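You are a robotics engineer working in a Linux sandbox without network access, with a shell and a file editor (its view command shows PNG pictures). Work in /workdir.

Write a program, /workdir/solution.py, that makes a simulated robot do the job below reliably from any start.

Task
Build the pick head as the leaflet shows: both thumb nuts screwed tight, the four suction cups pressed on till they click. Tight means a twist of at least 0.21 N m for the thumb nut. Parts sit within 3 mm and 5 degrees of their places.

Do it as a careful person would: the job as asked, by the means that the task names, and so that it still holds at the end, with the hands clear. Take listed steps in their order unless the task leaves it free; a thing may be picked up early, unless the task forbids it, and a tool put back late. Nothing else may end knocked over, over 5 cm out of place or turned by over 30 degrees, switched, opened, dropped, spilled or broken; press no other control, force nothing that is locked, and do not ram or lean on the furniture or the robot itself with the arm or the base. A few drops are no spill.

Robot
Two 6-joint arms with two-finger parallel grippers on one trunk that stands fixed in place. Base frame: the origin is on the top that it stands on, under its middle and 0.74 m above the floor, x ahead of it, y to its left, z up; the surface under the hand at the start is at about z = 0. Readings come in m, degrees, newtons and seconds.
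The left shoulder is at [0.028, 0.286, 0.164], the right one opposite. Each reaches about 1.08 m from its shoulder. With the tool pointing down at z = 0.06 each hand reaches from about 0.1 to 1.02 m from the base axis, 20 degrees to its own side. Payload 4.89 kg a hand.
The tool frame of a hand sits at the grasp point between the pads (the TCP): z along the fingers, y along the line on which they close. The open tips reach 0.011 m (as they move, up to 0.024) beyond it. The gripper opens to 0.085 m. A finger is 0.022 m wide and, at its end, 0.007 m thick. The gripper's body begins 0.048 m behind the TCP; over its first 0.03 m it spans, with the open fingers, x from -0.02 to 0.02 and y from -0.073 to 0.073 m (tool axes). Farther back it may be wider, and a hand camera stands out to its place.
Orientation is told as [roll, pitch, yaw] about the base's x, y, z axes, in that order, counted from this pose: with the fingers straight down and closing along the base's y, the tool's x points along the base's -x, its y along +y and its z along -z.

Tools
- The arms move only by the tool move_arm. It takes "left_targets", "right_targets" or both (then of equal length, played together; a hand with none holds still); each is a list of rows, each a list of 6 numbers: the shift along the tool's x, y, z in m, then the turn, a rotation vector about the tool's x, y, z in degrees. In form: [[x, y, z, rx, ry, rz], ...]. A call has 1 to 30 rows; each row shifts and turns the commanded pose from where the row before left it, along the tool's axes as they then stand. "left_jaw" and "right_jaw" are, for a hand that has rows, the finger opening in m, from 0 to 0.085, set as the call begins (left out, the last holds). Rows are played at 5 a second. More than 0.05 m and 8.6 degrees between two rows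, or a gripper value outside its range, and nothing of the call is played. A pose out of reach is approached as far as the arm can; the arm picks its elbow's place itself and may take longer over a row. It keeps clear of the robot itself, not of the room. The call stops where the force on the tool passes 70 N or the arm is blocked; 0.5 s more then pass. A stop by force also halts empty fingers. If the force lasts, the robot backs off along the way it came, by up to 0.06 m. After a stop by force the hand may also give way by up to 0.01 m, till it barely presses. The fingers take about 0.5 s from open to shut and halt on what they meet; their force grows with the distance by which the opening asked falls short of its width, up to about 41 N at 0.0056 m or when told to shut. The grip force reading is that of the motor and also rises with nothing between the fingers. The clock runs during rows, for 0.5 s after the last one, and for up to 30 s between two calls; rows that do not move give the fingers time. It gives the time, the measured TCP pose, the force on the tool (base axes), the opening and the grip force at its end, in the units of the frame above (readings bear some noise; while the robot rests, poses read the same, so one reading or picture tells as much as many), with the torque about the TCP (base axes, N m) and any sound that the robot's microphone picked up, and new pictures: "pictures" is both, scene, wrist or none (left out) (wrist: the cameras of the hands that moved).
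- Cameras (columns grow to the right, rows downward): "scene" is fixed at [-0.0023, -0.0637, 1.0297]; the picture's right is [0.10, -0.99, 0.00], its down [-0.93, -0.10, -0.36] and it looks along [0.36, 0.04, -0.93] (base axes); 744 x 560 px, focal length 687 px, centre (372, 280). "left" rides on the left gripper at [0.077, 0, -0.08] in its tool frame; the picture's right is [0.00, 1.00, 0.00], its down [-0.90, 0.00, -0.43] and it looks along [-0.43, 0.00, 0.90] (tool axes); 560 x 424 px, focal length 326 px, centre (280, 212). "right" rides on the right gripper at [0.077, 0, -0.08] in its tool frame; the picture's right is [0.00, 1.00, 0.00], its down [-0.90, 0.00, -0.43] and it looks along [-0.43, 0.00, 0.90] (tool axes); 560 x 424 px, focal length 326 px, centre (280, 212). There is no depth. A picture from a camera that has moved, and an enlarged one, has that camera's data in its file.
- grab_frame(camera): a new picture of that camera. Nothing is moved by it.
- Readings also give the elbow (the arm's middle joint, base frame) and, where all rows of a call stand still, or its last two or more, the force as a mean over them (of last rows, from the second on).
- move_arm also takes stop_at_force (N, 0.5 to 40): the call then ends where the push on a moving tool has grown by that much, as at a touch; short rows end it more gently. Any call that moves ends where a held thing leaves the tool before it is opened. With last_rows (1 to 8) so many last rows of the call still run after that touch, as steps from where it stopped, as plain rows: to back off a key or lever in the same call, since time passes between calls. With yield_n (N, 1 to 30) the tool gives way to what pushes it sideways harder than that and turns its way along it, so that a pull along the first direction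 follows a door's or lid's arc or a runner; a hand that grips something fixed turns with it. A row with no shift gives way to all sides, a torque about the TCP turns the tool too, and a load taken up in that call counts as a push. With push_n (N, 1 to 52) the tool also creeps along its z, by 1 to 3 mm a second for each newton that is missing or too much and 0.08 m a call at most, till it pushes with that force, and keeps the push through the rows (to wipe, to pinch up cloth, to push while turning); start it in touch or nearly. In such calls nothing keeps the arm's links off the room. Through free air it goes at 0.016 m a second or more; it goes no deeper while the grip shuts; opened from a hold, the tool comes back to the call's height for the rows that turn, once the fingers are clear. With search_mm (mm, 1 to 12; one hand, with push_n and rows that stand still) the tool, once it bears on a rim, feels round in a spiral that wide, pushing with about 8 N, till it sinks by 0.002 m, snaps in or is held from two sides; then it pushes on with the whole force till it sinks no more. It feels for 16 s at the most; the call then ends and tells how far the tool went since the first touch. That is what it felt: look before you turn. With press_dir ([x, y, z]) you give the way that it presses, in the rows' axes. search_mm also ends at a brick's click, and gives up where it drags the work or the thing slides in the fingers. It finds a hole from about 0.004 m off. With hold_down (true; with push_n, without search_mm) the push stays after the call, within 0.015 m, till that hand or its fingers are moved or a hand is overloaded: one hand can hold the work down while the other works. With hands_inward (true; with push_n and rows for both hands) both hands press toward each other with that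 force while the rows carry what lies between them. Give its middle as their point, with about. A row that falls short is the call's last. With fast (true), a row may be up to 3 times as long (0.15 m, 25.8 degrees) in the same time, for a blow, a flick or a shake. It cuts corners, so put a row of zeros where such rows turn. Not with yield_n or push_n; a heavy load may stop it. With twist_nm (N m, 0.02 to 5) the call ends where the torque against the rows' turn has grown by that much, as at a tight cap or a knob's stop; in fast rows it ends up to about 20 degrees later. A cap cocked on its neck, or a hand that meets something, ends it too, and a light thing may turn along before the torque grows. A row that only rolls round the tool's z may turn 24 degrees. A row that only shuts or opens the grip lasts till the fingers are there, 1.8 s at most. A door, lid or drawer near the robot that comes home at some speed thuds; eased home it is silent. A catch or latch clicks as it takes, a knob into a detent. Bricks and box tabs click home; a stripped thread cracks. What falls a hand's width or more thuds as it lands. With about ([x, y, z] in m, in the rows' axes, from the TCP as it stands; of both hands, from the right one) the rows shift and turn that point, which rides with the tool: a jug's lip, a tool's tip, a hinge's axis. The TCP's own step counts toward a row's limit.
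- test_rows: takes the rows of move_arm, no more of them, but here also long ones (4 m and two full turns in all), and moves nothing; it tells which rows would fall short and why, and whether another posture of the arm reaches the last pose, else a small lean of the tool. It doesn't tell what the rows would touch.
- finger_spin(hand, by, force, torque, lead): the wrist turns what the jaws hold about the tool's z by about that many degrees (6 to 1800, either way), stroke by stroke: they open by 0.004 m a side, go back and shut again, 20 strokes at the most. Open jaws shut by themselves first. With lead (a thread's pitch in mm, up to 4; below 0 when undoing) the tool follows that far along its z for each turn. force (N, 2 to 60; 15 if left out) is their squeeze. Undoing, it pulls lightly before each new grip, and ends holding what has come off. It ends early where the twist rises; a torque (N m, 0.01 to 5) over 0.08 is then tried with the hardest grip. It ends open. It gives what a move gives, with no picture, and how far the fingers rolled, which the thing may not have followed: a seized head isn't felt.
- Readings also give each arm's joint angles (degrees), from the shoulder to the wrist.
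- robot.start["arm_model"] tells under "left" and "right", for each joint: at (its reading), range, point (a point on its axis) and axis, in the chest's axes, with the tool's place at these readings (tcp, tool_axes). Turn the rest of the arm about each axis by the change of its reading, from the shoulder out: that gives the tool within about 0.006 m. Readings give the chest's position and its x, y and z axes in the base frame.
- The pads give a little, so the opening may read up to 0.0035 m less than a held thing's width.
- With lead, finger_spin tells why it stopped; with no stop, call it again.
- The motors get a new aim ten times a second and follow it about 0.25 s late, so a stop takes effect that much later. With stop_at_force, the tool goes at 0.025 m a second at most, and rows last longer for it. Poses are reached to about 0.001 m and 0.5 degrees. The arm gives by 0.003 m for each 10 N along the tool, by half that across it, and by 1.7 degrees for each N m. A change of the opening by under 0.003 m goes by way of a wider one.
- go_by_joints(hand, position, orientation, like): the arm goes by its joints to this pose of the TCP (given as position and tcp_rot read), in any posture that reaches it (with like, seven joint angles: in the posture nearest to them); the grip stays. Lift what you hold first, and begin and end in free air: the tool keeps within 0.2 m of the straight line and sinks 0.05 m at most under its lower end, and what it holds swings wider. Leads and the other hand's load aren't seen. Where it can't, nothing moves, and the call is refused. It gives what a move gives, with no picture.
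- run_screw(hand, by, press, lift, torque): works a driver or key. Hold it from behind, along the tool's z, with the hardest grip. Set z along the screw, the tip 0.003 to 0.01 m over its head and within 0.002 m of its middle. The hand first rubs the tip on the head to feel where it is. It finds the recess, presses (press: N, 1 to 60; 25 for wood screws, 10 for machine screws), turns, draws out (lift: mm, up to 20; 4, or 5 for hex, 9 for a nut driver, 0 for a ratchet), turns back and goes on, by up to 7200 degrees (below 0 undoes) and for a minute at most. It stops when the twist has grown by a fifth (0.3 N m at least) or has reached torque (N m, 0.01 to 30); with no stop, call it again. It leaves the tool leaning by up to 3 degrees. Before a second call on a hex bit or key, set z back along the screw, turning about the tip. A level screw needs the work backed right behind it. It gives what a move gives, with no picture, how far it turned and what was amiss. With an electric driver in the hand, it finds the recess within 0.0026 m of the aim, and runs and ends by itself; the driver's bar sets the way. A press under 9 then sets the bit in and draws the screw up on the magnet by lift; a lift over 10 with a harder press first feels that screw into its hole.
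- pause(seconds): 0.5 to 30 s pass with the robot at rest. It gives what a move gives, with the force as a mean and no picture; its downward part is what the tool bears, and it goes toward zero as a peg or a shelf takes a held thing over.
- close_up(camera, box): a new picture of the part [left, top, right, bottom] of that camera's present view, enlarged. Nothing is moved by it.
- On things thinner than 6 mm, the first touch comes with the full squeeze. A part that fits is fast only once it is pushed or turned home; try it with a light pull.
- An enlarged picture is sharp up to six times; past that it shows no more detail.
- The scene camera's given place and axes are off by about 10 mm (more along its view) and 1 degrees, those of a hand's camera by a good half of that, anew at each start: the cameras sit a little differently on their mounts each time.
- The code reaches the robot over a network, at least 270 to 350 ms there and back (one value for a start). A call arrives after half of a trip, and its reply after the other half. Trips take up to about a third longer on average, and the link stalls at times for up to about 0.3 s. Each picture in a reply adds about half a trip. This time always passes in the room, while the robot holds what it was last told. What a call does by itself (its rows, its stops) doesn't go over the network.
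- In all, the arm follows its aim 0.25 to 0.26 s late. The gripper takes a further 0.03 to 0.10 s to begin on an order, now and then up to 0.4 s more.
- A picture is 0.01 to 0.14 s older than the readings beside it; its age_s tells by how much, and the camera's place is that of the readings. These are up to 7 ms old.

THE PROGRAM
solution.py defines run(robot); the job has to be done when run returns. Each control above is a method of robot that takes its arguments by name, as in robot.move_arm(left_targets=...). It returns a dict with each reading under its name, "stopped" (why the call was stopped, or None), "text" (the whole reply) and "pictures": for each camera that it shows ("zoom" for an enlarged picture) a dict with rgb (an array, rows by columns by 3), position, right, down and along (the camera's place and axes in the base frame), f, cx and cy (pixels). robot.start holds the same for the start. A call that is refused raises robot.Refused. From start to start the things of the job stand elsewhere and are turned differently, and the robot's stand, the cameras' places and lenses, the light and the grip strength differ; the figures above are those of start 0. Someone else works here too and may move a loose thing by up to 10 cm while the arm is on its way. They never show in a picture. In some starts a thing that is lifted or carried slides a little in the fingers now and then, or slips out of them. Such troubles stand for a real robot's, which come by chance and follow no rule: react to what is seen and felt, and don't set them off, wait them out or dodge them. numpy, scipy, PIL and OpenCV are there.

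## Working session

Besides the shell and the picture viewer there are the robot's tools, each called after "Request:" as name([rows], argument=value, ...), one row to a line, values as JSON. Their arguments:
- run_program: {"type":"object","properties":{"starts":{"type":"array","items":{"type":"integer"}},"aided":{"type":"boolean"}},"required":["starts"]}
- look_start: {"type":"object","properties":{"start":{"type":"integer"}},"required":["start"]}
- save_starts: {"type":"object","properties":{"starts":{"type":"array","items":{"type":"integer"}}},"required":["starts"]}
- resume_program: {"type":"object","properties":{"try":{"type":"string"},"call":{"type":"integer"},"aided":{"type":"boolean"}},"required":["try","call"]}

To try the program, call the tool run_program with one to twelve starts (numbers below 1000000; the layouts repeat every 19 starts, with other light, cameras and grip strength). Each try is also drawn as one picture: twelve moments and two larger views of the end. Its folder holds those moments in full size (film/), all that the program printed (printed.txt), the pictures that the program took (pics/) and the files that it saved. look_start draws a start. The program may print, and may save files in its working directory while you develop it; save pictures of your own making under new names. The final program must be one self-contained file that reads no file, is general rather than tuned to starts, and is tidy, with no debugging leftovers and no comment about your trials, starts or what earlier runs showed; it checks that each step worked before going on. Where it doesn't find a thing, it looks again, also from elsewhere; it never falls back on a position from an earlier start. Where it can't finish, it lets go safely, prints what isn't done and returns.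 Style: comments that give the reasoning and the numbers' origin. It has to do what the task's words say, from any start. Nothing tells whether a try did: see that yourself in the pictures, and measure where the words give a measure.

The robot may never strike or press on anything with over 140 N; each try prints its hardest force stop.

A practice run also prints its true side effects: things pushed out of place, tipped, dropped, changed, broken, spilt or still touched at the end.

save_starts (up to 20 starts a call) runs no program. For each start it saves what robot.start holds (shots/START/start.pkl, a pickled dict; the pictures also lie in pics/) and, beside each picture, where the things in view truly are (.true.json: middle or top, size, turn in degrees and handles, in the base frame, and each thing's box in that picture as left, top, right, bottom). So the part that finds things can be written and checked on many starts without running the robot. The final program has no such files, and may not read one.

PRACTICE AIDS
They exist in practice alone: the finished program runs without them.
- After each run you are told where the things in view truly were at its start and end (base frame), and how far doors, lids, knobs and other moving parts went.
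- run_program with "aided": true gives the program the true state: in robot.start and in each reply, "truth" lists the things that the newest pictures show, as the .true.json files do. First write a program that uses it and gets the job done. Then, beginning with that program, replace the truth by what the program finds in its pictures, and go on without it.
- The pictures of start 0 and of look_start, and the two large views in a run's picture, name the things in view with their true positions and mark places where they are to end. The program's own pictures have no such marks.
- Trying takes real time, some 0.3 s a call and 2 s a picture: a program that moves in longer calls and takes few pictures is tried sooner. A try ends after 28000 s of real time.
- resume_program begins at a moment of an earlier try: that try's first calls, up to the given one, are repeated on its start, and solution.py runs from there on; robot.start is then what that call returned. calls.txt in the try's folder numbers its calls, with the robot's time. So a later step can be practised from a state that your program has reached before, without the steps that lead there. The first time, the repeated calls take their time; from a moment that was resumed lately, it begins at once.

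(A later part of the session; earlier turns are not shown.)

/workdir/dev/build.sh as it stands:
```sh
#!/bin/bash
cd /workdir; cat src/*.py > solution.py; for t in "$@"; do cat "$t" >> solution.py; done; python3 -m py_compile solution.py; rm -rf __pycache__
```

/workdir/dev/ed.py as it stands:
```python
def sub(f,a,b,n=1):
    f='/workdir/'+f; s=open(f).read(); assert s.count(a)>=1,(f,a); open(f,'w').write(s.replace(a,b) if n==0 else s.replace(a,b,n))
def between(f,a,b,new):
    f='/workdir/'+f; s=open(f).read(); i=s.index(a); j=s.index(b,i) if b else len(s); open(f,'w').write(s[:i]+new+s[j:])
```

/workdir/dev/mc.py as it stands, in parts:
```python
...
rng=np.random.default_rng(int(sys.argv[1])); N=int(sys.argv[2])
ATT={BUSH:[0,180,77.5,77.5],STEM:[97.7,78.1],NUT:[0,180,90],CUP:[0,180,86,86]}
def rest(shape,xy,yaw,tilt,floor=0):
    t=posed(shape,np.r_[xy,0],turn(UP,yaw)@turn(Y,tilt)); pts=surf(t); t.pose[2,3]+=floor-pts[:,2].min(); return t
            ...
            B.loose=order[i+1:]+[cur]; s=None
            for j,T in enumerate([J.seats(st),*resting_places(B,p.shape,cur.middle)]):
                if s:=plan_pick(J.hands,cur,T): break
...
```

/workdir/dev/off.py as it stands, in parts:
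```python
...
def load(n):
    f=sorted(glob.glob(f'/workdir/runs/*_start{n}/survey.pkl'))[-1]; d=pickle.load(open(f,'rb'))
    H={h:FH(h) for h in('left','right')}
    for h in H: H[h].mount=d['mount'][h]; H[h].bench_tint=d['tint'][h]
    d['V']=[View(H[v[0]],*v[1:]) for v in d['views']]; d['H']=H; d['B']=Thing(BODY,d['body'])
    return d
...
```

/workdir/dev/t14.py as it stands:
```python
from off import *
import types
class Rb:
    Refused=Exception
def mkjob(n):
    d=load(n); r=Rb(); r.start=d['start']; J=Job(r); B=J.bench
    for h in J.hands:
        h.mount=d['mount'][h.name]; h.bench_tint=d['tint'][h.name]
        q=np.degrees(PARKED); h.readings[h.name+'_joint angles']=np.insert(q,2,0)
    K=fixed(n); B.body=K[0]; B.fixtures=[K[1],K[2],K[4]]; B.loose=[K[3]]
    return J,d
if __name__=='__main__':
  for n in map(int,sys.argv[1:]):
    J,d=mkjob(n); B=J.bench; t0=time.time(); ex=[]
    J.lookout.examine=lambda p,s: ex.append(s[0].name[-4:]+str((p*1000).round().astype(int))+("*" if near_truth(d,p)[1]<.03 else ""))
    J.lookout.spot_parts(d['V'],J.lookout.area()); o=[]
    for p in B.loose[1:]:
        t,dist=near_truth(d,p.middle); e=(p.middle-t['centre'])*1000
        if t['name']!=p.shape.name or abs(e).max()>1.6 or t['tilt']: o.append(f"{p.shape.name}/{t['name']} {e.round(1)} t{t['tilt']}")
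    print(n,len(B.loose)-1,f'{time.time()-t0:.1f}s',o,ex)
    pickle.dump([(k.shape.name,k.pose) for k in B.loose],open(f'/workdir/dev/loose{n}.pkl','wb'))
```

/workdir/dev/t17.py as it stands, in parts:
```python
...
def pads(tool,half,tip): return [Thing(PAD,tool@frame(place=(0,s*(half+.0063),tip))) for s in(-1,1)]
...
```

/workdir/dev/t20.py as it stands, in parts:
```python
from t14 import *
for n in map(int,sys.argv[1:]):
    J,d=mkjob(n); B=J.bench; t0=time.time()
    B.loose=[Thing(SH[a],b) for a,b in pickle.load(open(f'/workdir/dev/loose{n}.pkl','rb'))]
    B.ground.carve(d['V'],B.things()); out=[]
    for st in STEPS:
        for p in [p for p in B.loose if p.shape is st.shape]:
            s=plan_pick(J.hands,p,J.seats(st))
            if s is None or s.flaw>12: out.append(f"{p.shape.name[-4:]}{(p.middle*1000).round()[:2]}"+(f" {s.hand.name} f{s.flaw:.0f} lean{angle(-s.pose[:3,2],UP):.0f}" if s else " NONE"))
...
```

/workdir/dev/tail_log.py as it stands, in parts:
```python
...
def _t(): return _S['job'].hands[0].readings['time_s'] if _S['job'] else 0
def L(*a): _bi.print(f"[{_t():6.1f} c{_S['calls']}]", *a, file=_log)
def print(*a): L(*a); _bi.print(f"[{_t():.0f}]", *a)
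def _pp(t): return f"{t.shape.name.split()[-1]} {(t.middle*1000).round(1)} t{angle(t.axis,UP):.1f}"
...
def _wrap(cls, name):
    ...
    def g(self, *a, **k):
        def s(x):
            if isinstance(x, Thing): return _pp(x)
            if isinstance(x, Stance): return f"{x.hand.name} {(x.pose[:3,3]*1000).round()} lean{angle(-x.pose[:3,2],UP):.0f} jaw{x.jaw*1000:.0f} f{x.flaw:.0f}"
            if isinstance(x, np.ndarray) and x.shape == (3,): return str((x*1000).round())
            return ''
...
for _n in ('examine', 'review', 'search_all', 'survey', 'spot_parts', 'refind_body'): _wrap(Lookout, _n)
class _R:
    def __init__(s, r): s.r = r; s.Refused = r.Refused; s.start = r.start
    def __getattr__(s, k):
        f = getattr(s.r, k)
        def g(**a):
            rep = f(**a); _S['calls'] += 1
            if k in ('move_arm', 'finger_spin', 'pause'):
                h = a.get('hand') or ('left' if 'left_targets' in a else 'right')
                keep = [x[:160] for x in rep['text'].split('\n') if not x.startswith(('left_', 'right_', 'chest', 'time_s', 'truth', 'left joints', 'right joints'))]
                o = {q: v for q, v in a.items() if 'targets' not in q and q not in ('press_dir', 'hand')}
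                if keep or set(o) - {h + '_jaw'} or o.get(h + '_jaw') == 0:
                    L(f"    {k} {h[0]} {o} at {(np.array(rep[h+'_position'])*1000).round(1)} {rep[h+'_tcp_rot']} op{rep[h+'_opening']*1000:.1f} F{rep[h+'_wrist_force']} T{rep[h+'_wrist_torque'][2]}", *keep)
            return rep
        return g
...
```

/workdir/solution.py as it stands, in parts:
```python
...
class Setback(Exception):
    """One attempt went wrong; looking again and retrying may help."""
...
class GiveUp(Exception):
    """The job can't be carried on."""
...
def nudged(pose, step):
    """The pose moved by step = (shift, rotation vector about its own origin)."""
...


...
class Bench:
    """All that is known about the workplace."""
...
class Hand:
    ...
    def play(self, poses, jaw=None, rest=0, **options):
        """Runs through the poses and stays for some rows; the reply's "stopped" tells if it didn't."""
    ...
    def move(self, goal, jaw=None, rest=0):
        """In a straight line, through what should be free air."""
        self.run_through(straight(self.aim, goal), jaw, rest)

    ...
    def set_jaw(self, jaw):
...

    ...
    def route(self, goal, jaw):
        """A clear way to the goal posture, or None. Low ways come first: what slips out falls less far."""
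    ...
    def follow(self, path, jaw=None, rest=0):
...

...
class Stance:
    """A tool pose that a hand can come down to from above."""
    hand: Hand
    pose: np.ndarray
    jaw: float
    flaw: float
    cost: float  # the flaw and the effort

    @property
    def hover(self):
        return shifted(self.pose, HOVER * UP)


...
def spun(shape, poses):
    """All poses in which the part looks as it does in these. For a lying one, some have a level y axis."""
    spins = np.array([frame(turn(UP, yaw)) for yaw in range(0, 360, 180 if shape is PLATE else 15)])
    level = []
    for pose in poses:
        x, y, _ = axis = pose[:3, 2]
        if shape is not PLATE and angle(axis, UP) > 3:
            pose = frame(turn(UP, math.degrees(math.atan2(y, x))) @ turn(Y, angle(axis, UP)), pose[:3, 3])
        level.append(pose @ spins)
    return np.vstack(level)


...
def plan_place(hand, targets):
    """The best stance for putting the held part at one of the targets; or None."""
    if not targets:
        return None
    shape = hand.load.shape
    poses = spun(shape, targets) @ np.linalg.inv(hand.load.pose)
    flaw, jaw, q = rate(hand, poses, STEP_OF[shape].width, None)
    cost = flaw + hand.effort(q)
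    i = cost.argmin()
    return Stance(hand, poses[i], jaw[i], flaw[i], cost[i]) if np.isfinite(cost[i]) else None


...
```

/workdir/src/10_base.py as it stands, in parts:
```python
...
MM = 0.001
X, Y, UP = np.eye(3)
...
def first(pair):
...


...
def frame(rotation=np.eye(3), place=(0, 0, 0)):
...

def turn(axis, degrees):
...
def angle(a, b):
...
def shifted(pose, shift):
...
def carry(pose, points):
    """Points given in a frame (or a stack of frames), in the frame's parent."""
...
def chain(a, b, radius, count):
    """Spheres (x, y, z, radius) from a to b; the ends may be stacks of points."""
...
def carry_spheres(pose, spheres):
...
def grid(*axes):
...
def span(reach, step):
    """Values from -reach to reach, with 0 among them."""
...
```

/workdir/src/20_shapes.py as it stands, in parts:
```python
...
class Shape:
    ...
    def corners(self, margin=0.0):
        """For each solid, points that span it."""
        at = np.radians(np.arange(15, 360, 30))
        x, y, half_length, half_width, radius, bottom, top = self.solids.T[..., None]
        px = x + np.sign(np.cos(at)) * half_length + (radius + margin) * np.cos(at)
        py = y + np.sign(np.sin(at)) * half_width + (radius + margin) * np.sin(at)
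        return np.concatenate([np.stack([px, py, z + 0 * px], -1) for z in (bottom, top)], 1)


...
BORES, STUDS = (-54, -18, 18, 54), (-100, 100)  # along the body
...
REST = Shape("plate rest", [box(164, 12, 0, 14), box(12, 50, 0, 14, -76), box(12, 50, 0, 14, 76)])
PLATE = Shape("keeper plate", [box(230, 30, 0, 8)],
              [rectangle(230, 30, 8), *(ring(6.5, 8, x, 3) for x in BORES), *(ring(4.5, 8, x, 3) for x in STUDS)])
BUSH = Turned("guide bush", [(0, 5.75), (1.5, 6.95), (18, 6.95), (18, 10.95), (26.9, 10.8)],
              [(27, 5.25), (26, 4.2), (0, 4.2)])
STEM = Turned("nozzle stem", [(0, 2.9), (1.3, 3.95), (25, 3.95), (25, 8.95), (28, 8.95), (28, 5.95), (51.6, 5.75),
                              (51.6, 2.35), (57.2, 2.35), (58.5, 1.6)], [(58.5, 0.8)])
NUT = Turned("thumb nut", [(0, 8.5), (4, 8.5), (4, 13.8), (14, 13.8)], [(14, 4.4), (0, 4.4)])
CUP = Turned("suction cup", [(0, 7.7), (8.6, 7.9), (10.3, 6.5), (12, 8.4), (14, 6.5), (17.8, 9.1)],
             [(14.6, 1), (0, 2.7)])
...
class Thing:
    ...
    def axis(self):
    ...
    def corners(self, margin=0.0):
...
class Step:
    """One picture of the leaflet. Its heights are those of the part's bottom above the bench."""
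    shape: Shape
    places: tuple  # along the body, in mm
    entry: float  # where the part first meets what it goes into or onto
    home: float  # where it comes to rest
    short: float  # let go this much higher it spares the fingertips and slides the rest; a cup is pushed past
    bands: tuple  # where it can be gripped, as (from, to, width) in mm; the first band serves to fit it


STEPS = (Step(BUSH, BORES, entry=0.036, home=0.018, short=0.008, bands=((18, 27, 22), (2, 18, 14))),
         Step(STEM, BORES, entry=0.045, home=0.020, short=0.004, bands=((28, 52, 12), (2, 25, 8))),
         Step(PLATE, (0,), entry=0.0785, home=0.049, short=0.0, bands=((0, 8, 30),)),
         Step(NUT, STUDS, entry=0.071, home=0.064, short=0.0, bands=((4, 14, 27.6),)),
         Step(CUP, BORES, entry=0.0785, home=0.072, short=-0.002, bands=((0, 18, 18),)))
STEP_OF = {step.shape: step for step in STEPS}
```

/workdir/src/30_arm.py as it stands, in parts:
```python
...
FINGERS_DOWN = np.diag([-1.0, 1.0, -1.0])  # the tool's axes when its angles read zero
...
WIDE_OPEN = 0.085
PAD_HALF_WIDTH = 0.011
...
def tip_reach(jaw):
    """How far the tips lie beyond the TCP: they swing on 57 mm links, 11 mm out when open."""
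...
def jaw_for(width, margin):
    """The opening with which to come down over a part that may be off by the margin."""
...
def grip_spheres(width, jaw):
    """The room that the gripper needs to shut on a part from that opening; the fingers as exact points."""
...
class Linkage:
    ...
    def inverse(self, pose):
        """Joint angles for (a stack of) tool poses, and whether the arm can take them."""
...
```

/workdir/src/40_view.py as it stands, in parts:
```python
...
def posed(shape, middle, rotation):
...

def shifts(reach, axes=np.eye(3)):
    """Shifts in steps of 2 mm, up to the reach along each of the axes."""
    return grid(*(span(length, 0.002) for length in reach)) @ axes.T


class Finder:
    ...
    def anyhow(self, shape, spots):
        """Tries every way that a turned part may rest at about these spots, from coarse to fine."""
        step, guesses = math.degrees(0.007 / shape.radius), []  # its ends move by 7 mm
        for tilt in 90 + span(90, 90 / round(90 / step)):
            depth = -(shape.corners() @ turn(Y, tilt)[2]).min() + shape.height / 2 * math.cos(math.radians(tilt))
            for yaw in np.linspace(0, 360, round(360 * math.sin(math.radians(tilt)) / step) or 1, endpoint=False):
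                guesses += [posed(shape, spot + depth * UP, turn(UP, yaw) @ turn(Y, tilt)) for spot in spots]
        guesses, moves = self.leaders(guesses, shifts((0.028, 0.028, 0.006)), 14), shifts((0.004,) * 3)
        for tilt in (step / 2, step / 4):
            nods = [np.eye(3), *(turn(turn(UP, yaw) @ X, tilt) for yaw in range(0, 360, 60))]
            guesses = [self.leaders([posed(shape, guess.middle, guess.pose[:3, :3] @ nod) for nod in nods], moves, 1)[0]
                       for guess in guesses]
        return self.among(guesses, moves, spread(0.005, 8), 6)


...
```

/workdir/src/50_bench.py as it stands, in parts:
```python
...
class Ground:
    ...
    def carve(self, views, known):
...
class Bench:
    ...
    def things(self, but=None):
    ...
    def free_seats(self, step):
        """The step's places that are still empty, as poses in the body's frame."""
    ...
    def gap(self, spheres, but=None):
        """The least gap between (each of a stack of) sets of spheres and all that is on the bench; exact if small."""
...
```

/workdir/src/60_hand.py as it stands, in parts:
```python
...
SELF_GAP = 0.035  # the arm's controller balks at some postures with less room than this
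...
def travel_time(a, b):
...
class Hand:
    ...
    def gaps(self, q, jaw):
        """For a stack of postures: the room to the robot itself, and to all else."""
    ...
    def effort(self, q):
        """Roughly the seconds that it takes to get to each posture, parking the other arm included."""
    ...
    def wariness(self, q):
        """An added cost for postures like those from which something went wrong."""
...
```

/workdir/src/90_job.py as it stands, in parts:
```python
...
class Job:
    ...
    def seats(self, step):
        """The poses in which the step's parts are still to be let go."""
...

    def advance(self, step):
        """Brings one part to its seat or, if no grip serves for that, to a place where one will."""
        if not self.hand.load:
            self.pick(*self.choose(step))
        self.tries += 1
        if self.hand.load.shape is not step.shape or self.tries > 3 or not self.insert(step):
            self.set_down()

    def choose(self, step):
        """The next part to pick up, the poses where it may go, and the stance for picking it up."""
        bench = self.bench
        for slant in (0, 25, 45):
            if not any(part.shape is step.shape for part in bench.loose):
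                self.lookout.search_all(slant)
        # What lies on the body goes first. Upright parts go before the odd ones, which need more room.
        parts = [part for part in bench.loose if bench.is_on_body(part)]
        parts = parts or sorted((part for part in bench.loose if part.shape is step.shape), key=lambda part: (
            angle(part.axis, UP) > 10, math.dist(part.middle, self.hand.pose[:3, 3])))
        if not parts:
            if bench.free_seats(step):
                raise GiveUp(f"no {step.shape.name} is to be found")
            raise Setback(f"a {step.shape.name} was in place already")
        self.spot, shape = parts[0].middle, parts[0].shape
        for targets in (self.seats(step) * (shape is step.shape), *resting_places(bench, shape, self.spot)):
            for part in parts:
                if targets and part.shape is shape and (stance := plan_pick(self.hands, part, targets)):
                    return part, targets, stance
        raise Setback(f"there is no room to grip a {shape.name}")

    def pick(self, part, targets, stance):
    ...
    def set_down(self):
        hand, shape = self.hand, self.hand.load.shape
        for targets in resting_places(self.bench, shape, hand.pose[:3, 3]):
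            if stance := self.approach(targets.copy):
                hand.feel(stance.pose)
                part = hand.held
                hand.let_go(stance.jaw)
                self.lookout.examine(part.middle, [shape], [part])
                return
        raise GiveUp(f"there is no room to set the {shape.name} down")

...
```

```bash
cd /workdir && grep -h "search " runs/013_start10/log.txt | head -5; cat > src/80_plan.py <<'E'


# ------------------------------------------------------------- choosing grips
# Flaws and efforts are weighed against each other as seconds of detour that it is worth to avoid them.

HOVER = 0.065  # the hand looks and travels this far above a grip: clear of a standing stem
MOST_LEAN, LEAN_FLAW = 62, 0.15  # degrees from the vertical, and the flaw for each
CLEAR = 0.0012  # the least gap at the fingers: the errors of seeing and of moving together
MARGINS = ((0.0, 12), (0.0015, 4), (0.004, 0))  # room to spare round the fingers, and its flaw


@dataclass
class Grip:
    """A way to hold a part between the pads."""
    pose: np.ndarray  # the tool's, in the part's frame
    width: float
    flaw: float


@dataclass
class Stance:
    """A tool pose that a hand can come down to from above."""
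    hand: Hand
    pose: np.ndarray
    jaw: float
    flaw: float
    cost: float  # the flaw and the effort
    grip: Grip = None

    @property
    def hover(self):
        return shifted(self.pose, HOVER * UP)


def grips_round(point, width, turns):
    """Tool poses round a point of a part, and their flaws: the tips reach past it, and the pads may be aside."""
    depth, aside = grid((10, 7, 5, 3, 2, 1, 0, -1, -2), (0, -2, 2, -4, 4, -6.5, 6.5, -9, 9)).T
    offsets = np.c_[aside * MM, 0 * aside, tip_reach(width) - depth * MM]
    poses = [frame(axes, point - axes @ offset) for axes in np.array(turns) @ FINGERS_DOWN for offset in offsets]
    return np.array(poses), np.tile(abs(aside) + (10 - depth) / 2, len(turns))


def on_pads(poses, width, points, margin):
    x, _, z = np.moveaxis(carry(np.linalg.inv(poses), points), -1, 0)
    return (abs(x) < PAD_HALF_WIDTH + margin) & (z < tip_reach(width) + margin)


@functools.cache
def grips(shape):
    found = []
    for rank, (bottom, top, width) in enumerate(np.array(STEP_OF[shape].bands) * MM):
        band = np.linspace(bottom, top, 25)[:, None] * UP
        poses, flaws = grips_round(band.mean(0), width, [turn(Y, tilt) for tilt in range(-165, 181, 15)])
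        share = on_pads(poses, width, band, -MM).mean(1)
        # Where the part is wider than the band, as at the stem's collar, the pads must keep off it.
        wider = [(x * math.sqrt(radius ** 2 - width ** 2 / 4), 0, z) for *_, radius, low, high in shape.solids
                 if radius > width / 2 + MM for z in (low, high) for x in span(1, 0.25)]
        good = (share * (top - bottom) > 0.003) & ~on_pads(poses, width, np.reshape(wider, (-1, 3)), 0.0015).any(1)
        found += [Grip(poses[i], width, flaws[i] + 15 * (1 - share[i]) + 10 * rank) for i in np.flatnonzero(good)]
    if shape is not PLATE:  # what has rolled against something can still be taken by its ends, if a little askew
        turns = [turn(X, side + nod) @ turn(UP, yaw) for side, nod, yaw in grid((-90, 90), span(10, 10), span(10, 10))]
        poses, flaws = grips_round(shape.height / 2 * UP, shape.height, turns)
        flaws += 10 + 20 * np.hypot(*poses[:, :2, 1].T)
        good = on_pads(poses, shape.height, [0 * UP, shape.height * UP], -0.5 * MM).all(1)
        found += [Grip(poses[i], shape.height, flaws[i]) for i in np.flatnonzero(good)]
    return found


def spun(shape, poses):
    """All poses in which the part looks as it does in these. For a lying one, some have a level y axis."""
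    spins = np.array([frame(turn(UP, yaw)) for yaw in range(0, 360, 180 if shape is PLATE else 15)])
    level = []
    for pose in poses:
        x, y, _ = axis = pose[:3, 2]
        if shape is not PLATE and angle(axis, UP) > 3:
            pose = frame(turn(UP, math.degrees(math.atan2(y, x))) @ turn(Y, angle(axis, UP)), pose[:3, 3])
        level.append(pose @ spins)
    return np.vstack(level)


def lean_flaw(heights, tip):
    """From the third rows of tool poses; infinite if the tool leans too far or digs a pad's corner into the bench."""
    x, _, z, tcp = np.moveaxis(heights, -1, 0)
    lean = np.degrees(np.arccos(np.clip(-z, -1, 1)))
    return np.where((lean < MOST_LEAN) & (tcp + tip * z - PAD_HALF_WIDTH * abs(x) > CLEAR), LEAN_FLAW * lean, np.inf)


def rate_fingers(bench, poses, width, but):
    """For each tool pose: its flaw (infinite if the gripper has no room there) and the opening to come with."""
    lean = lean_flaw(poses[:, 2], tip_reach(width))
    flaw, jaw = np.full((2, len(poses)), np.inf)
    todo = np.flatnonzero(np.isfinite(lean))
    for margin, margin_flaw in MARGINS:
        # The margin widens each sphere but not downward. The second height is for what overhangs the tips.
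        for height in (0, 0.015):
            if len(todo):
                spheres = carry_spheres(poses[todo], grip_spheres(width, jaw_for(width, margin)))
                todo = todo[bench.gap(spheres + [0, 0, height + margin, margin], but) > CLEAR]
        flaw[todo], jaw[todo] = margin_flaw, jaw_for(width, margin)
    return flaw + lean, jaw


def rate_arm(hand, poses, width, flaw):
    """Adds the arm's flaws in coming down to these tool poses; also returns its postures above them."""
    q, able = hand.linkage.inverse(np.array([poses, shifted(poses, HOVER * UP)]))
    flaw = np.where(able.all(0), flaw + hand.wariness(q[0]), np.inf)
    todo = np.flatnonzero(np.isfinite(flaw))
    if len(todo):
        own_gap, hover_gap = hand.gaps(q[1, todo], WIDE_OPEN)
        own_gap = np.minimum(own_gap, hand.linkage.own_gap(q[0, todo], width))
        arm_gap = hand.bench.gap(np.concatenate(hand.linkage.spheres(q[0, todo])[1:], -2))
        flaw[todo] += np.where((own_gap > 0.005) & (hover_gap > 0) & (arm_gap > 0.008),
                               500 * np.maximum(SELF_GAP + 0.005 - own_gap, 0), np.inf)
    return flaw, q[1]


def pick_stances(hands, part, targets):
    """Yields stances for picking the part up with a grip that also serves to put it at one of the targets.

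    The most promising grips come first, and it ends when the rest can't be much better.
    """
    bench, options = hands[0].bench, grips(part.shape)
    sources, goals = spun(part.shape, [part.pose]), spun(part.shape, targets)
    poses, tips = np.array([grip.pose for grip in options]), np.array([tip_reach(grip.width) for grip in options])
    bounds = [grip.flaw for grip in options] + sum(
        lean_flaw(np.unique(ends[:, 2].round(4), axis=0) @ poses, tips[:, None]).min(1) for ends in (sources, goals))
    least = np.inf
    for i in np.argsort(bounds):
        if bounds[i] + 3 >= least:
            return
        grip = options[i]
        at_source, jaw = rate_fingers(bench, sources @ grip.pose, grip.width, part)
        if grip.flaw + at_source.min() >= least:
            continue
        at_goal, _ = rate_fingers(bench, goals @ grip.pose, grip.width, part)
        for hand in hands if grip.flaw + at_source.min() + at_goal.min() < least else ():
            pick_flaw, pick_q = rate_arm(hand, sources @ grip.pose, grip.width, at_source)
            if np.isfinite(pick_flaw.min()):
                place_flaw, place_q = rate_arm(hand, goals @ grip.pose, grip.width, at_goal)
                flaw = grip.flaw + pick_flaw[:, None] + place_flaw
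                cost = flaw + hand.effort(pick_q)[:, None] + travel_time(pick_q[:, None], place_q)
                at = np.unravel_index(cost.argmin(), cost.shape)
                if np.isfinite(cost[at]):
                    least = min(least, flaw[at])
                    yield Stance(hand, sources[at[0]] @ grip.pose, jaw[at[0]], flaw[at], cost[at], grip)


def plan_pick(hands, part, targets):
    return min(itertools.islice(pick_stances(hands, part, targets), 40), key=lambda stance: stance.cost, default=None)


def plan_place(hand, targets):
    """The best stance for putting the held part at one of the targets; or None."""
    poses = spun(hand.load.shape, targets) @ np.linalg.inv(hand.load.pose)
    flaw, jaw = rate_fingers(hand.bench, poses, hand.width, None)
    flaw, q = rate_arm(hand, poses, hand.width, flaw)
    cost = flaw + hand.effort(q)
    i = cost.argmin()
    return Stance(hand, poses[i], jaw[i], flaw[i], cost[i]) if np.isfinite(cost[i]) else None


def resting_places(hands, shape, near, seats):
    """Yields sets of poses in which to set a part down in the open for a better grip, the best set first."""
    bench = hands[0].bench
    if shape is PLATE:
        yield from ([shifted(rest.pose, REST.height * UP)] for rest in bench.fixtures if rest.shape is REST)
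        return
    # A leaning hand needs a wide berth, also from the robot's own mast and shoulders.
    spots = grid(np.arange(0.2, 0.5, 0.02), span(0.4, 0.02), [0.0])
    room = bench.room(spots) - shape.radius
    cost = np.linalg.norm(spots - near, axis=1) + abs(spots[:, 1]) - 10 * np.minimum(room, 0.06)
    chosen = []
    for i in np.argsort(cost):
        if room[i] > 0.015 and len(chosen) < 4 and all(math.dist(spots[i], other) > 0.09 for other in chosen):
            chosen.append(spots[i])
    if chosen:
        if shape is not STEM:  # its foot is too small to stand it on
            yield [frame(place=spot) for spot in chosen]
        lying = [resting(shape, spot, yaw, STEP_OF[shape].lie) for spot in chosen for yaw in range(0, 360, 60)]
        handy = [part for part in lying if seats and any(pick_stances(hands, part, seats))]
        # Let go 2 mm early, it leaves more room for the pads' corners.
        yield from ([shifted(part.pose, 0.002 * UP) for part in parts] for parts in (handy, lying) if parts)
        if shape is not STEM:
            yield [resting(shape, spot, 0, 180).pose for spot in chosen]
E
cd dev && python3 - <<'E'
from ed import *
f='src/40_view.py'
sub(f,'''def shifts(''','''def resting(shape, spot, yaw, tilt):
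    """A part that is tilted so far, with its middle over the spot and its lowest point level with it."""
    depth = -(shape.corners() @ turn(Y, tilt)[2]).min() + shape.height / 2 * math.cos(math.radians(tilt))
    return posed(shape, spot + depth * UP, turn(UP, yaw) @ turn(Y, tilt))


def shifts(''')
between(f,'''            depth = -(shape.corners() @ turn(Y, tilt)[2]).min() + shape.height / 2 * math.cos(math.radians(tilt))
            for yaw''','''        guesses, moves = self.leaders''','''            for yaw in np.linspace(0, 360, round(360 * math.sin(math.radians(tilt)) / step) or 1, endpoint=False):
                guesses += [resting(shape, spot, yaw, tilt) for spot in spots]
''')
f='src/20_shapes.py'
between(f,'''    bands: tuple  # where''','''STEP_OF =''','''    bands: tuple  # where it can be gripped, as (from, to, width) in mm; the first band serves to fit it
    lie: float = 90  # its tilt when it lies on its side, by its profile and its centre of mass


STEPS = (Step(BUSH, BORES, entry=0.036, home=0.018, short=0.008, bands=((18, 27, 22), (2, 18, 14)), lie=78),
         Step(STEM, BORES, entry=0.045, home=0.020, short=0.004, bands=((28, 52, 12), (2, 25, 8)), lie=98),
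         Step(PLATE, (0,), entry=0.0785, home=0.049, short=0.0, bands=((0, 8, 30),)),
         Step(NUT, STUDS, entry=0.071, home=0.064, short=0.0, bands=((4, 14, 27.6),)),
         Step(CUP, BORES, entry=0.0785, home=0.072, short=-0.002, bands=((0, 18, 18),), lie=86))
''')
sub('src/20_shapes.py','at = np.radians(np.arange(15, 360, 30))','at = np.radians(np.arange(15, 360, 30))')
sub('dev/mc.py','STEM:[97.7,78.1]','STEM:[97.7]')
sub('dev/mc.py','enumerate([J.seats(st),*resting_places(B,p.shape,cur.middle)])','enumerate(itertools.chain([J.seats(st)],resting_places(J.hands,p.shape,cur.middle,J.seats(st))))')
E
(OMP_NUM_THREADS=1 timeout 560 python3 mc.py 1 10 0 1 2 3 > /tmp/mc1.txt 2>&1 & OMP_NUM_THREADS=1 timeout 560 python3 mc.py 2 10 7 10 11 17 > /tmp/mc2.txt 2>&1; wait); cat /tmp/mc1.txt /tmp/mc2.txt | grep -v -E "^[0-9]+ +[a-z]+ [0-9.]+ \[[^]]*\] (open|hit +[a-z ]+) 0:[^ ]* [0-9.]*s $"
```

```text
[ 148.4 c53]   #5 search stem [202.7 -14.9  29.6] t0.0 L0.66
[ 159.4 c59]   #6 search stem [351.9 121.    8.1] t97.7 L0.66
[ 263.3 c117]   #20 search bush [374.  199.3   8.9] t77.0 L0.82
[ 294.1 c136]   #25 search bush [459.8 259.9  13.5] t0.4 L0.93
[ 324.3 c155]   #30 search bush [459.7 259.6  13.4] t0.4 L0.92
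0 bush 180.0 [271. 327.] hit ground 4:w14f43 2:w14f43 0:w22f16 41.2s 
0 bush 180.0 [236. 152.] hit  rack 2:w14f52 0:w22f16 8.1s 
0  cup 86 [ 326. -212.] hit body 2:w18f15 0:w18f35 11.9s 
0 stem 97.7 [235. 327.] hit ground 1:w58f37 0:w12f31 17.7s 
1  cup 180 [ 427. -253.] open 2:w18f29 0:w18f23 56.1s 
1 stem 97.7 [220. 174.] hit  rack 1:w8f18 0:w12f31 13.7s 
1  cup 180 [ 325. -113.] hit body 2:w18f29 0:w18f23 6.9s 
1 stem 97.7 [151. 388.] hit ground 1:w8f43 0:w12f31 30.7s 
1 bush 77.5 [353. 327.] hit  rack 2:w27f28 0:w22f20 13.6s 
1 bush 77.5 [488. 260.] hit ground 2:w27f20 0:w22f16 17.9s 
1 bush 180.0 [353. 342.] hit  rack 2:w14f50 0:w22f16 11.9s 
2 bush 180.0 [438. 295.] open 2:w14f43 0:w22f25 27.1s 
2  cup 86 [ 238. -329.] hit board 2:w18f23 0:w18f23 33.4s 
2  cup 180 [415.  20.] open 2:w18f29 0:w18f23 9.8s 
2  cup 180 [ 152. -225.] open 2:w18f29 0:w18f23 7.8s 
2  nut 180 [ 152. -399.] hit ground 2:w28f34 0:w28f15 32.6s 
2 stem 97.7 [70. 30.] open 1:w58f47 0:w12f31 50.7s 
2  cup 86 [ 237. -309.] hit board 2:w18f26 0:w18f23 17.9s 
2  cup 180 [ 510. -319.] open 2:w18f29 0:w18f23 9.7s 
3 bush 77.5 [158. 293.] open 2:w22f9 0:w22f16 79.7s 
7 stem 97.7 [352. 281.] hit  rack 1:w58f19 0:w12f35 15.6s 
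7 stem 97.7 [420. 231.] open 1:w12f11 0:w12f31 8.2s 
7 stem 97.7 [457. 180.] hit ground 1:w12f11 0:w12f40 16.7s 
7  cup 86 [ 372. -452.] open 2:w18f4 0:w18f23 50.5s 
7 stem 97.7 [372. 241.] hit  rack 1:w8f18 0:w12f31 13.8s 
7  cup 180 [ 207. -108.] open 2:w18f29 0:w18f23 13.1s 
7  cup 86 [231. -68.] hit body 2:w18f19 0:w18f23 15.7s 
10  nut 90 [ 437. -168.] open 2:w28f0 0:w28f20 29.2s 
10 bush 180.0 [338. 220.] hit  rack 2:w14f47 0:w22f19 25.2s 
10  cup 86 [328.  52.] hit body 2:w18f27 0:w18f23 12.4s 
10 stem 97.7 [ 48. 261.] open 1:w58f36 0:w12f31 39.3s 
10  cup 86 [362.  74.] hit  rest 2:w18f20 0:w18f23 10.3s 
10  cup 180 [ 307. -525.] hit ground NONE 84.8s <<<<<<
10 bush 180.0 [411. 127.] hit plate 2:w14f43 0:w22f23 14.4s 
10  nut 180 [ 464. -202.] hit ground 4:w28f24 2:w28f35 0:w28f27 114.4s 
```

```bash
cd /workdir/dev && cat > t25.py <<'E'
from t22 import *
import cProfile,pstats
def setup(n,shape):
    J,d=mkjob(n); B=J.bench; ALL=[Thing(SH[a],b) for a,b in pickle.load(open(f'/workdir/dev/loose{n}.pkl','rb'))]; B.loose=ALL; B.ground.carve(d['V'],B.things())
    B.loose=[]; seen=False
    for st in STEPS:
        seen|=st.shape is shape
        for p in ALL:
            if p.shape is st.shape:
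                if seen: B.loose.append(p)
                else: B.fitted.append(Thing(p.shape,B.free_seats(st)[0]))
    return J,B
if __name__=='__main__':
  print({s.name:len(grips(s)) for s in STEP_OF})
  pr=cProfile.Profile(); 
  for n,shape,xy,tilt in ((1,CUP,(.427,-.253),180),(3,BUSH,(.158,.293),77.5),(10,NUT,(.464,-.202),180)):
    J,B=setup(n,shape); t=rest(shape,xy,0,tilt); B.loose.append(t); seats=J.seats(STEP_OF[shape]); t0=time.time(); pr.enable()
    for T in itertools.chain([seats],resting_places(J.hands,shape,t.middle,seats)):
        t1=time.time(); s=plan_pick(J.hands,t,T); print(len(T),f'{t1-t0:.1f} {time.time()-t1:.1f}',s and s.flaw); t0=time.time()
        if s: break
    pr.disable()
  pstats.Stats(pr).sort_stats('cumtime').print_stats(14)
E
OMP_NUM_THREADS=1 timeout 500 python3 t25.py 2>&1 | cut -c1-130
```

```text
{'guide bush': 2407, 'nozzle stem': 1694, 'keeper plate': 1252, 'thumb nut': 2314, 'suction cup': 2308}
4 0.0 0.0 None
4 0.0 0.0 None
20 88.0 0.3 29.2
4 0.0 0.7 16.124999986502292
2 0.0 0.0 None
4 0.0 0.0 None
18 61.5 0.2 49.7
         6346589 function calls (6327768 primitive calls) in 150.900 seconds

   Ordered by: cumulative time
   List reduced from 198 to 14 due to restriction <14>

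   ncalls  tottime  percall  cumtime  percall filename:lineno(function)
       97    0.297    0.003  150.864    1.555 solution_src:1539(pick_stances)
        6    0.003    0.000  149.601   24.934 solution_src:1584(resting_places)
19084/267    0.059    0.000  149.567    0.560 {built-in method builtins.any}
     4467    2.466    0.001  139.475    0.031 solution_src:1510(rate_fingers)
    14711   38.728    0.003  131.637    0.009 solution_src:885(gap)
    91815    0.611    0.000   54.295    0.001 solution_src:262(distance)
    91815   12.065    0.000   44.127    0.000 solution_src:172(distance)
    14711   14.800    0.001   29.784    0.002 solution_src:824(distance)
   183630   24.445    0.000   24.445    0.000 solution_src:176(outside)
    14713    9.075    0.001   11.678    0.001 solution_src:820(aside_of)
     1618    0.196    0.000   10.280    0.006 solution_src:1525(rate_arm)
    91815    9.557    0.000    9.557    0.000 solution_src:259(local)
    15576    1.780    0.000    6.455    0.000 solution_src:104(carry_spheres)
   765212    5.415    0.000    5.415    0.000 {built-in method builtins.abs}
```

```bash
cd /workdir/dev && python3 - <<'E'
from ed import *
f='src/80_plan.py'
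between(f,'''    least = np.inf
''','''def plan_pick(''','''    least = np.inf
    while bounds.min() + 3 < least:
        grip = options[bounds.argmin()]
        # Grips of the same tilt are much alike: for the fingers within 2.4 mm, for the arm within 10 mm.
        apart = abs(poses - grip.pose).max((1, 2))
        bounds[apart < 0.0024] = np.inf
        at_source, jaw = rate_fingers(bench, sources @ grip.pose, grip.width, part)
        if grip.flaw + at_source.min() >= least:
            continue
        picks = [(hand, *rate_arm(hand, sources @ grip.pose, grip.width, at_source)) for hand in hands]
        picks = [pick for pick in picks if np.isfinite(pick[1].min())]
        if not picks:
            bounds[apart < 0.01] = np.inf
            continue
        at_goal, _ = rate_fingers(bench, goals @ grip.pose, grip.width, part)
        for hand, pick_flaw, pick_q in picks:
            place_flaw, place_q = rate_arm(hand, goals @ grip.pose, grip.width, at_goal)
            flaw = grip.flaw + pick_flaw[:, None] + place_flaw
            cost = flaw + hand.effort(pick_q)[:, None] + travel_time(pick_q[:, None], place_q)
            at = np.unravel_index(cost.argmin(), cost.shape)
            if np.isfinite(cost[at]):
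                least = min(least, flaw[at])
                yield Stance(hand, sources[at[0]] @ grip.pose, jaw[at[0]], flaw[at], cost[at], grip)


''')
E
OMP_NUM_THREADS=1 timeout 500 python3 t25.py 2>&1 | cut -c1-130 | head -24;  OMP_NUM_THREADS=1 timeout 400 python3 t20.py 0 4 16 18
```

```text
{'guide bush': 2407, 'nozzle stem': 1694, 'keeper plate': 1252, 'thumb nut': 2314, 'suction cup': 2308}
4 0.0 0.0 None
4 0.0 0.0 None
19 7.8 0.5 29.2
4 0.0 0.5 16.124999986502292
2 0.0 0.0 None
4 0.0 0.0 None
17 5.3 0.1 49.7
         1287261 function calls (1284476 primitive calls) in 14.239 seconds

   Ordered by: cumulative time
   List reduced from 198 to 14 due to restriction <14>

   ncalls  tottime  percall  cumtime  percall filename:lineno(function)
       95    0.310    0.003   14.205    0.150 solution_src:1539(pick_stances)
        6    0.002    0.000   13.067    2.178 solution_src:1588(resting_places)
 3085/304    0.009    0.000   13.035    0.043 {built-in method builtins.any}
     1148    0.257    0.000   10.079    0.009 solution_src:1510(rate_fingers)
     2152    2.718    0.001    9.589    0.004 solution_src:885(gap)
     9350    0.055    0.000    3.626    0.000 solution_src:262(distance)
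     9350    0.904    0.000    2.984    0.000 solution_src:172(distance)
      247    0.037    0.000    2.730    0.011 solution_src:1525(rate_arm)
     2152    1.079    0.001    2.312    0.001 solution_src:824(distance)
    18700    1.537    0.000    1.537    0.000 solution_src:176(outside)
0 | [-0.617  0.881] | 7s
4 | [-0.517  0.881] | 7s | bush[212. 367.] right f18 lean15 |  nut[  65. -278.] left f25 lean30
16 | [-0.513  0.709] | 11s | stem[162. 365.] right f20 lean15 |  nut[  28. -224.] left f21 lean30 |  cup[106. -25.] left f22 lean0
18 | [-0.565  0.881] | 6s |  cup[ 173. -428.] right f29 lean30
```

```bash
cd /workdir/dev && python3 - <<'E'
from ed import *
f='src/90_job.py'
between(f,'''        for targets in (self.seats(step) * (shape''','''        raise Setback(f"there is no room to grip''','''        for targets in itertools.chain([self.seats(step)] * (shape is step.shape), self.resting_places(shape)):
            for part in parts:
                if part.shape is shape and (stance := plan_pick(self.hands, part, targets)):
                    return part, targets, stance
''')
sub(f,'''    def advance(self''','''    def resting_places(self, shape):
        return resting_places(self.hands, shape, self.spot, self.seats(STEP_OF[shape]))

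    def advance(self''')
sub(f,'resting_places(self.bench, shape, hand.pose[:3, 3])','self.resting_places(shape)')
sub(f,'''        if not parts:
            if bench.free_seats(step):
                raise GiveUp(f"no {step.shape.name} is to be found")
            raise Setback(f"a {step.shape.name} was in place already")
''','''        if not bench.free_seats(step):
            raise Setback(f"a {step.shape.name} was in place already")
        if not parts:
            raise GiveUp(f"no {step.shape.name} is to be found")
''')
sub('dev/tail_log.py','''jaw{x.jaw*1000:.0f} f{x.flaw:.0f}"''','''jaw{x.jaw*1000:.0f} f{x.flaw:.0f}" + (f" w{x.grip.width*1000:.0f} gf{x.grip.flaw:.0f}" if x.grip else "")''')
sub('dev/tail_log.py',"""            rep = f(**a); _S['calls'] += 1
""","""            rep = f(**a); _S['calls'] += 1
            if rep.get('truth'): _S['truth'] = rep['truth']
""")
sub('dev/tail_log.py',"""class _R:""","""_record = Bench.record
def _rec(self, part):
    T = [t for t in _S.get('truth', ()) if t['name'] == part.shape.name]
    if T and (angle(part.axis, UP) > 3 or _t() > 200):
        t = min(T, key=lambda t: math.dist(t['centre'], part.middle)); L(f"  record {_pp(part)} err {((part.middle - t['centre']) * 1000).round(1)} true tilt {t['tilt']}")
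    _record(self, part)
Bench.record = _rec
_recover = Job.recover
def _rcv(self):
    B = self.bench; _pk.dump(dict(h=B.ground.height.astype('f'), things=[[(t.shape.name, t.pose) for t in ts] for ts in ([B.body], B.fixtures, B.loose, B.fitted)], readings={k: v for k, v in self.hands[0].readings.items() if k not in ('pictures', 'truth')}), open(f'state{int(_t())}.pkl', 'wb'))
    _recover(self)
Job.recover = _rcv
class _R:""")
E
cat > tail_drop.py <<'E'


# ---- dev only: practise the recovery by letting each part go once
_rng = np.random.default_rng(); _pick = Job.pick
def _pk2(self, part, targets, stance):
    _pick(self, part, targets, stance); h = self.hand; key = (part.shape.name, len(self.bench.fitted))
    if key in _S.setdefault('dropped', set()) or _rng.random() > 0.8 and part.shape is not PLATE: _S['dropped'].add(key); return
    _S['dropped'].add(key)
    if _rng.random() < 0.3 and (s := plan_place(h, targets)):
        path = h.route(h.linkage.inverse(s.hover)[0], h.opening)
        if path is not None: h.follow(path[:_rng.integers(1, len(path) + 1)])
    h.move(nudged(h.aim, np.r_[0, 0, 0, _rng.normal(0, 0.02 if part.shape is PLATE else 0.13, 2), 0]))
    h.play([shifted(h.aim, np.r_[_rng.normal(0, .008, 2), 0.005])], h.width + 0.008, fast=True); h.set_jaw(0)
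    raise Setback(f'DROP {part.shape.name}')
Job.pick = _pk2
Job.slack_nuts = lambda self: []
def print(*a):
    L(*a)
    if 'DROP' not in a[0]: _bi.print(f"[{_t():.0f}]", *a)
E
cd .. && dev/build.sh dev/tail_log.py dev/tail_drop.py && python3 -c "import ast;ast.parse(open('solution.py').read())"; python3 -c "
import json;print(json.load(open('shots/4/pics/000_scene.true.json'))['things'][1])"
```

```text
{'name': 'guide bush', 'centre': [0.148, 0.012, 0.014], 'size': [0.022, 0.021, 0.027], 'yaw': 131.0, 'tilt': 0, 'foot_top_z': [0.0, 0.027], 'box': [429, 331, 440, 342]}
```

Request:
run_program(starts=[23,26], aided=true)

```text
start 23: the program ran to its end; ended at 1840 s after 860 calls; force stops 0; side effects: none; picture: runs/016_start23/film.png
truly, at the start (base frame, m): nozzle stem middle [0.321, 0.206, 0.029], turned -152.0 degrees; guide bush middle [0.148, 0.012, 0.014], turned 131.0 degrees; nozzle stem middle [0.364, 0.297, 0.008], turned 121.0 degrees; guide bush middle [0.351, 0.247, 0.014], turned 104.0 degrees; nozzle stem middle [0.343, 0.402, 0.029], turned -180.0 degrees; guide bush middle [0.212, 0.368, 0.014], turned 20.0 degrees; nozzle stem middle [0.139, 0.101, 0.029], turned -26.0 degrees; keeper plate middle [0.369, 0.042, 0.018], turned -79.0 degrees; suction cup middle [0.11, -0.163, 0.009], turned -123.0 degrees; suction cup middle [0.145, -0.118, 0.009], turned 62.0 degrees; suction cup middle [0.371, -0.15, 0.009], turned -63.0 degrees; thumb nut middle [0.065, -0.278, 0.007], turned 41.0 degrees; thumb nut middle [0.117, -0.233, 0.007], turned -95.0 degrees; leaflet middle [0.554, 0.027, 0.133], turned -89.0 degrees; plate rest middle [0.369, 0.042, 0.007], turned -79.0 degrees; red plug-in card middle [0.34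, 0.478, 0.028], turned 0.0 degrees
truly, at the end (base frame, m): nozzle stem middle [0.23, 0.059, 0.049], turned 163.0 degrees; nozzle stem middle [0.23, -0.013, 0.049], turned -135.0 degrees; nozzle stem middle [0.23, 0.023, 0.049], turned 140.0 degrees; nozzle stem middle [0.229, -0.049, 0.049], turned 105.0 degrees; keeper plate middle [0.229, 0.005, 0.053], turned -90.0 degrees; suction cup middle [0.23, -0.013, 0.081], turned 85.0 degrees; suction cup middle [0.099, 0.031, 0.008], turned 63.0 degrees; suction cup middle [0.23, 0.023, 0.081], turned -2.0 degrees; thumb nut middle [0.23, 0.105, 0.071], turned 174.0 degrees; thumb nut middle [0.229, -0.095, 0.071], turned -107.0 degrees
[738] setback: the fingers didn't get the nozzle stem
[1062] setback: the thumb nut needs another grip
[1630] setback: there is no clear way for the left arm
[1657] setback: a suction cup isn't where it was
[1690] setback: the suction cup needs another grip
[1714] setback: the suction cup needs another grip
[1737] setback: the suction cup needs another grip
[1761] setback: the suction cup needs another grip
[1785] setback: the suction cup needs another grip
[1809] setback: the suction cup needs another grip
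[1833] setback: the suction cup needs another grip
[1833] stopped: too many setbacks
[1840] not done: 1 x suction cup to fit
[1840] fitted 14 real 2801 cpu 260 calls 860

start 26: the program ran to its end; ended at 1197 s after 523 calls; force stops 0; side effects: none; picture: runs/016_start26/film.png
truly, at the start (base frame, m): guide bush middle [0.211, 0.261, 0.014], turned 16.0 degrees; nozzle stem middle [0.172, 0.204, 0.029], turned -16.0 degrees; guide bush middle [0.229, 0.123, 0.014], turned -117.0 degrees; nozzle stem middle [0.381, 0.245, 0.029], turned 130.0 degrees; guide bush middle [0.336, 0.302, 0.014], turned 73.0 degrees; nozzle stem middle [0.453, 0.205, 0.029], turned 112.0 degrees; guide bush middle [0.354, 0.096, 0.014], turned -20.0 degrees; nozzle stem middle [0.378, 0.35, 0.029], turned -47.0 degrees; keeper plate middle [0.433, -0.063, 0.018], turned -94.0 degrees; suction cup middle [0.205, -0.131, 0.009], turned 170.0 degrees; suction cup middle [0.23, -0.413, 0.009], turned -72.0 degrees; suction cup middle [0.325, -0.42, 0.009], turned 105.0 degrees; suction cup middle [0.236, -0.314, 0.008], turned 101.0 degrees; thumb nut middle [0.391, -0.29, 0.007], turned -24.0 degrees; thumb nut middle [0.268, -0.366, 0.017], turned -83.0 degrees; leaflet middle [0.609, -0.127, 0.133], turned -93.0 degrees
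truly, at the end (base frame, m): guide bush middle [0.28, 0.009, 0.032], turned -39.0 degrees; nozzle stem middle [0.18, 0.206, 0.009], turned -53.0 degrees; guide bush middle [0.28, -0.063, 0.032], turned -103.0 degrees; nozzle stem middle [0.28, 0.008, 0.049], turned 56.0 degrees; guide bush middle [0.28, -0.099, 0.032], turned -174.0 degrees; nozzle stem middle [0.28, -0.099, 0.049], turned 148.0 degrees; guide bush middle [0.28, -0.027, 0.032], turned 42.0 degrees; nozzle stem middle [0.28, -0.028, 0.049], turned -151.0 degrees; keeper plate middle [0.433, -0.063, 0.018], turned -94.0 degrees; suction cup middle [0.205, -0.131, 0.009], turned 170.0 degrees; suction cup middle [0.23, -0.413, 0.009], turned -72.0 degrees; suction cup middle [0.325, -0.42, 0.009], turned 105.0 degrees; suction cup middle [0.236, -0.314, 0.008], turned 101.0 degrees; thumb nut middle [0.391, -0.29, 0.007], turned -24.0 degrees; thumb nut middle [0.268, -0.366, 0.017], turned -83.0 degrees; nozzle rack middle [0.295, 0.2, 0.016], turned -90.0 degrees
[772] setback: the nozzle stem didn't go in
[804] setback: the right arm stopped: stopped in row 2 (right hand): the held thing left the tool; the commanded pose is now the measured one
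[1196] stopped: no nozzle stem is to be found
[1196] stopped: there is no clear way to park the right arm
[1196] not done: 1 x nozzle stem to fit, 1 x keeper plate to fit, 2 x thumb nut to fit, 4 x suction cup to fit
[1196] fitted 7 real 2424 cpu 780 calls 523
```

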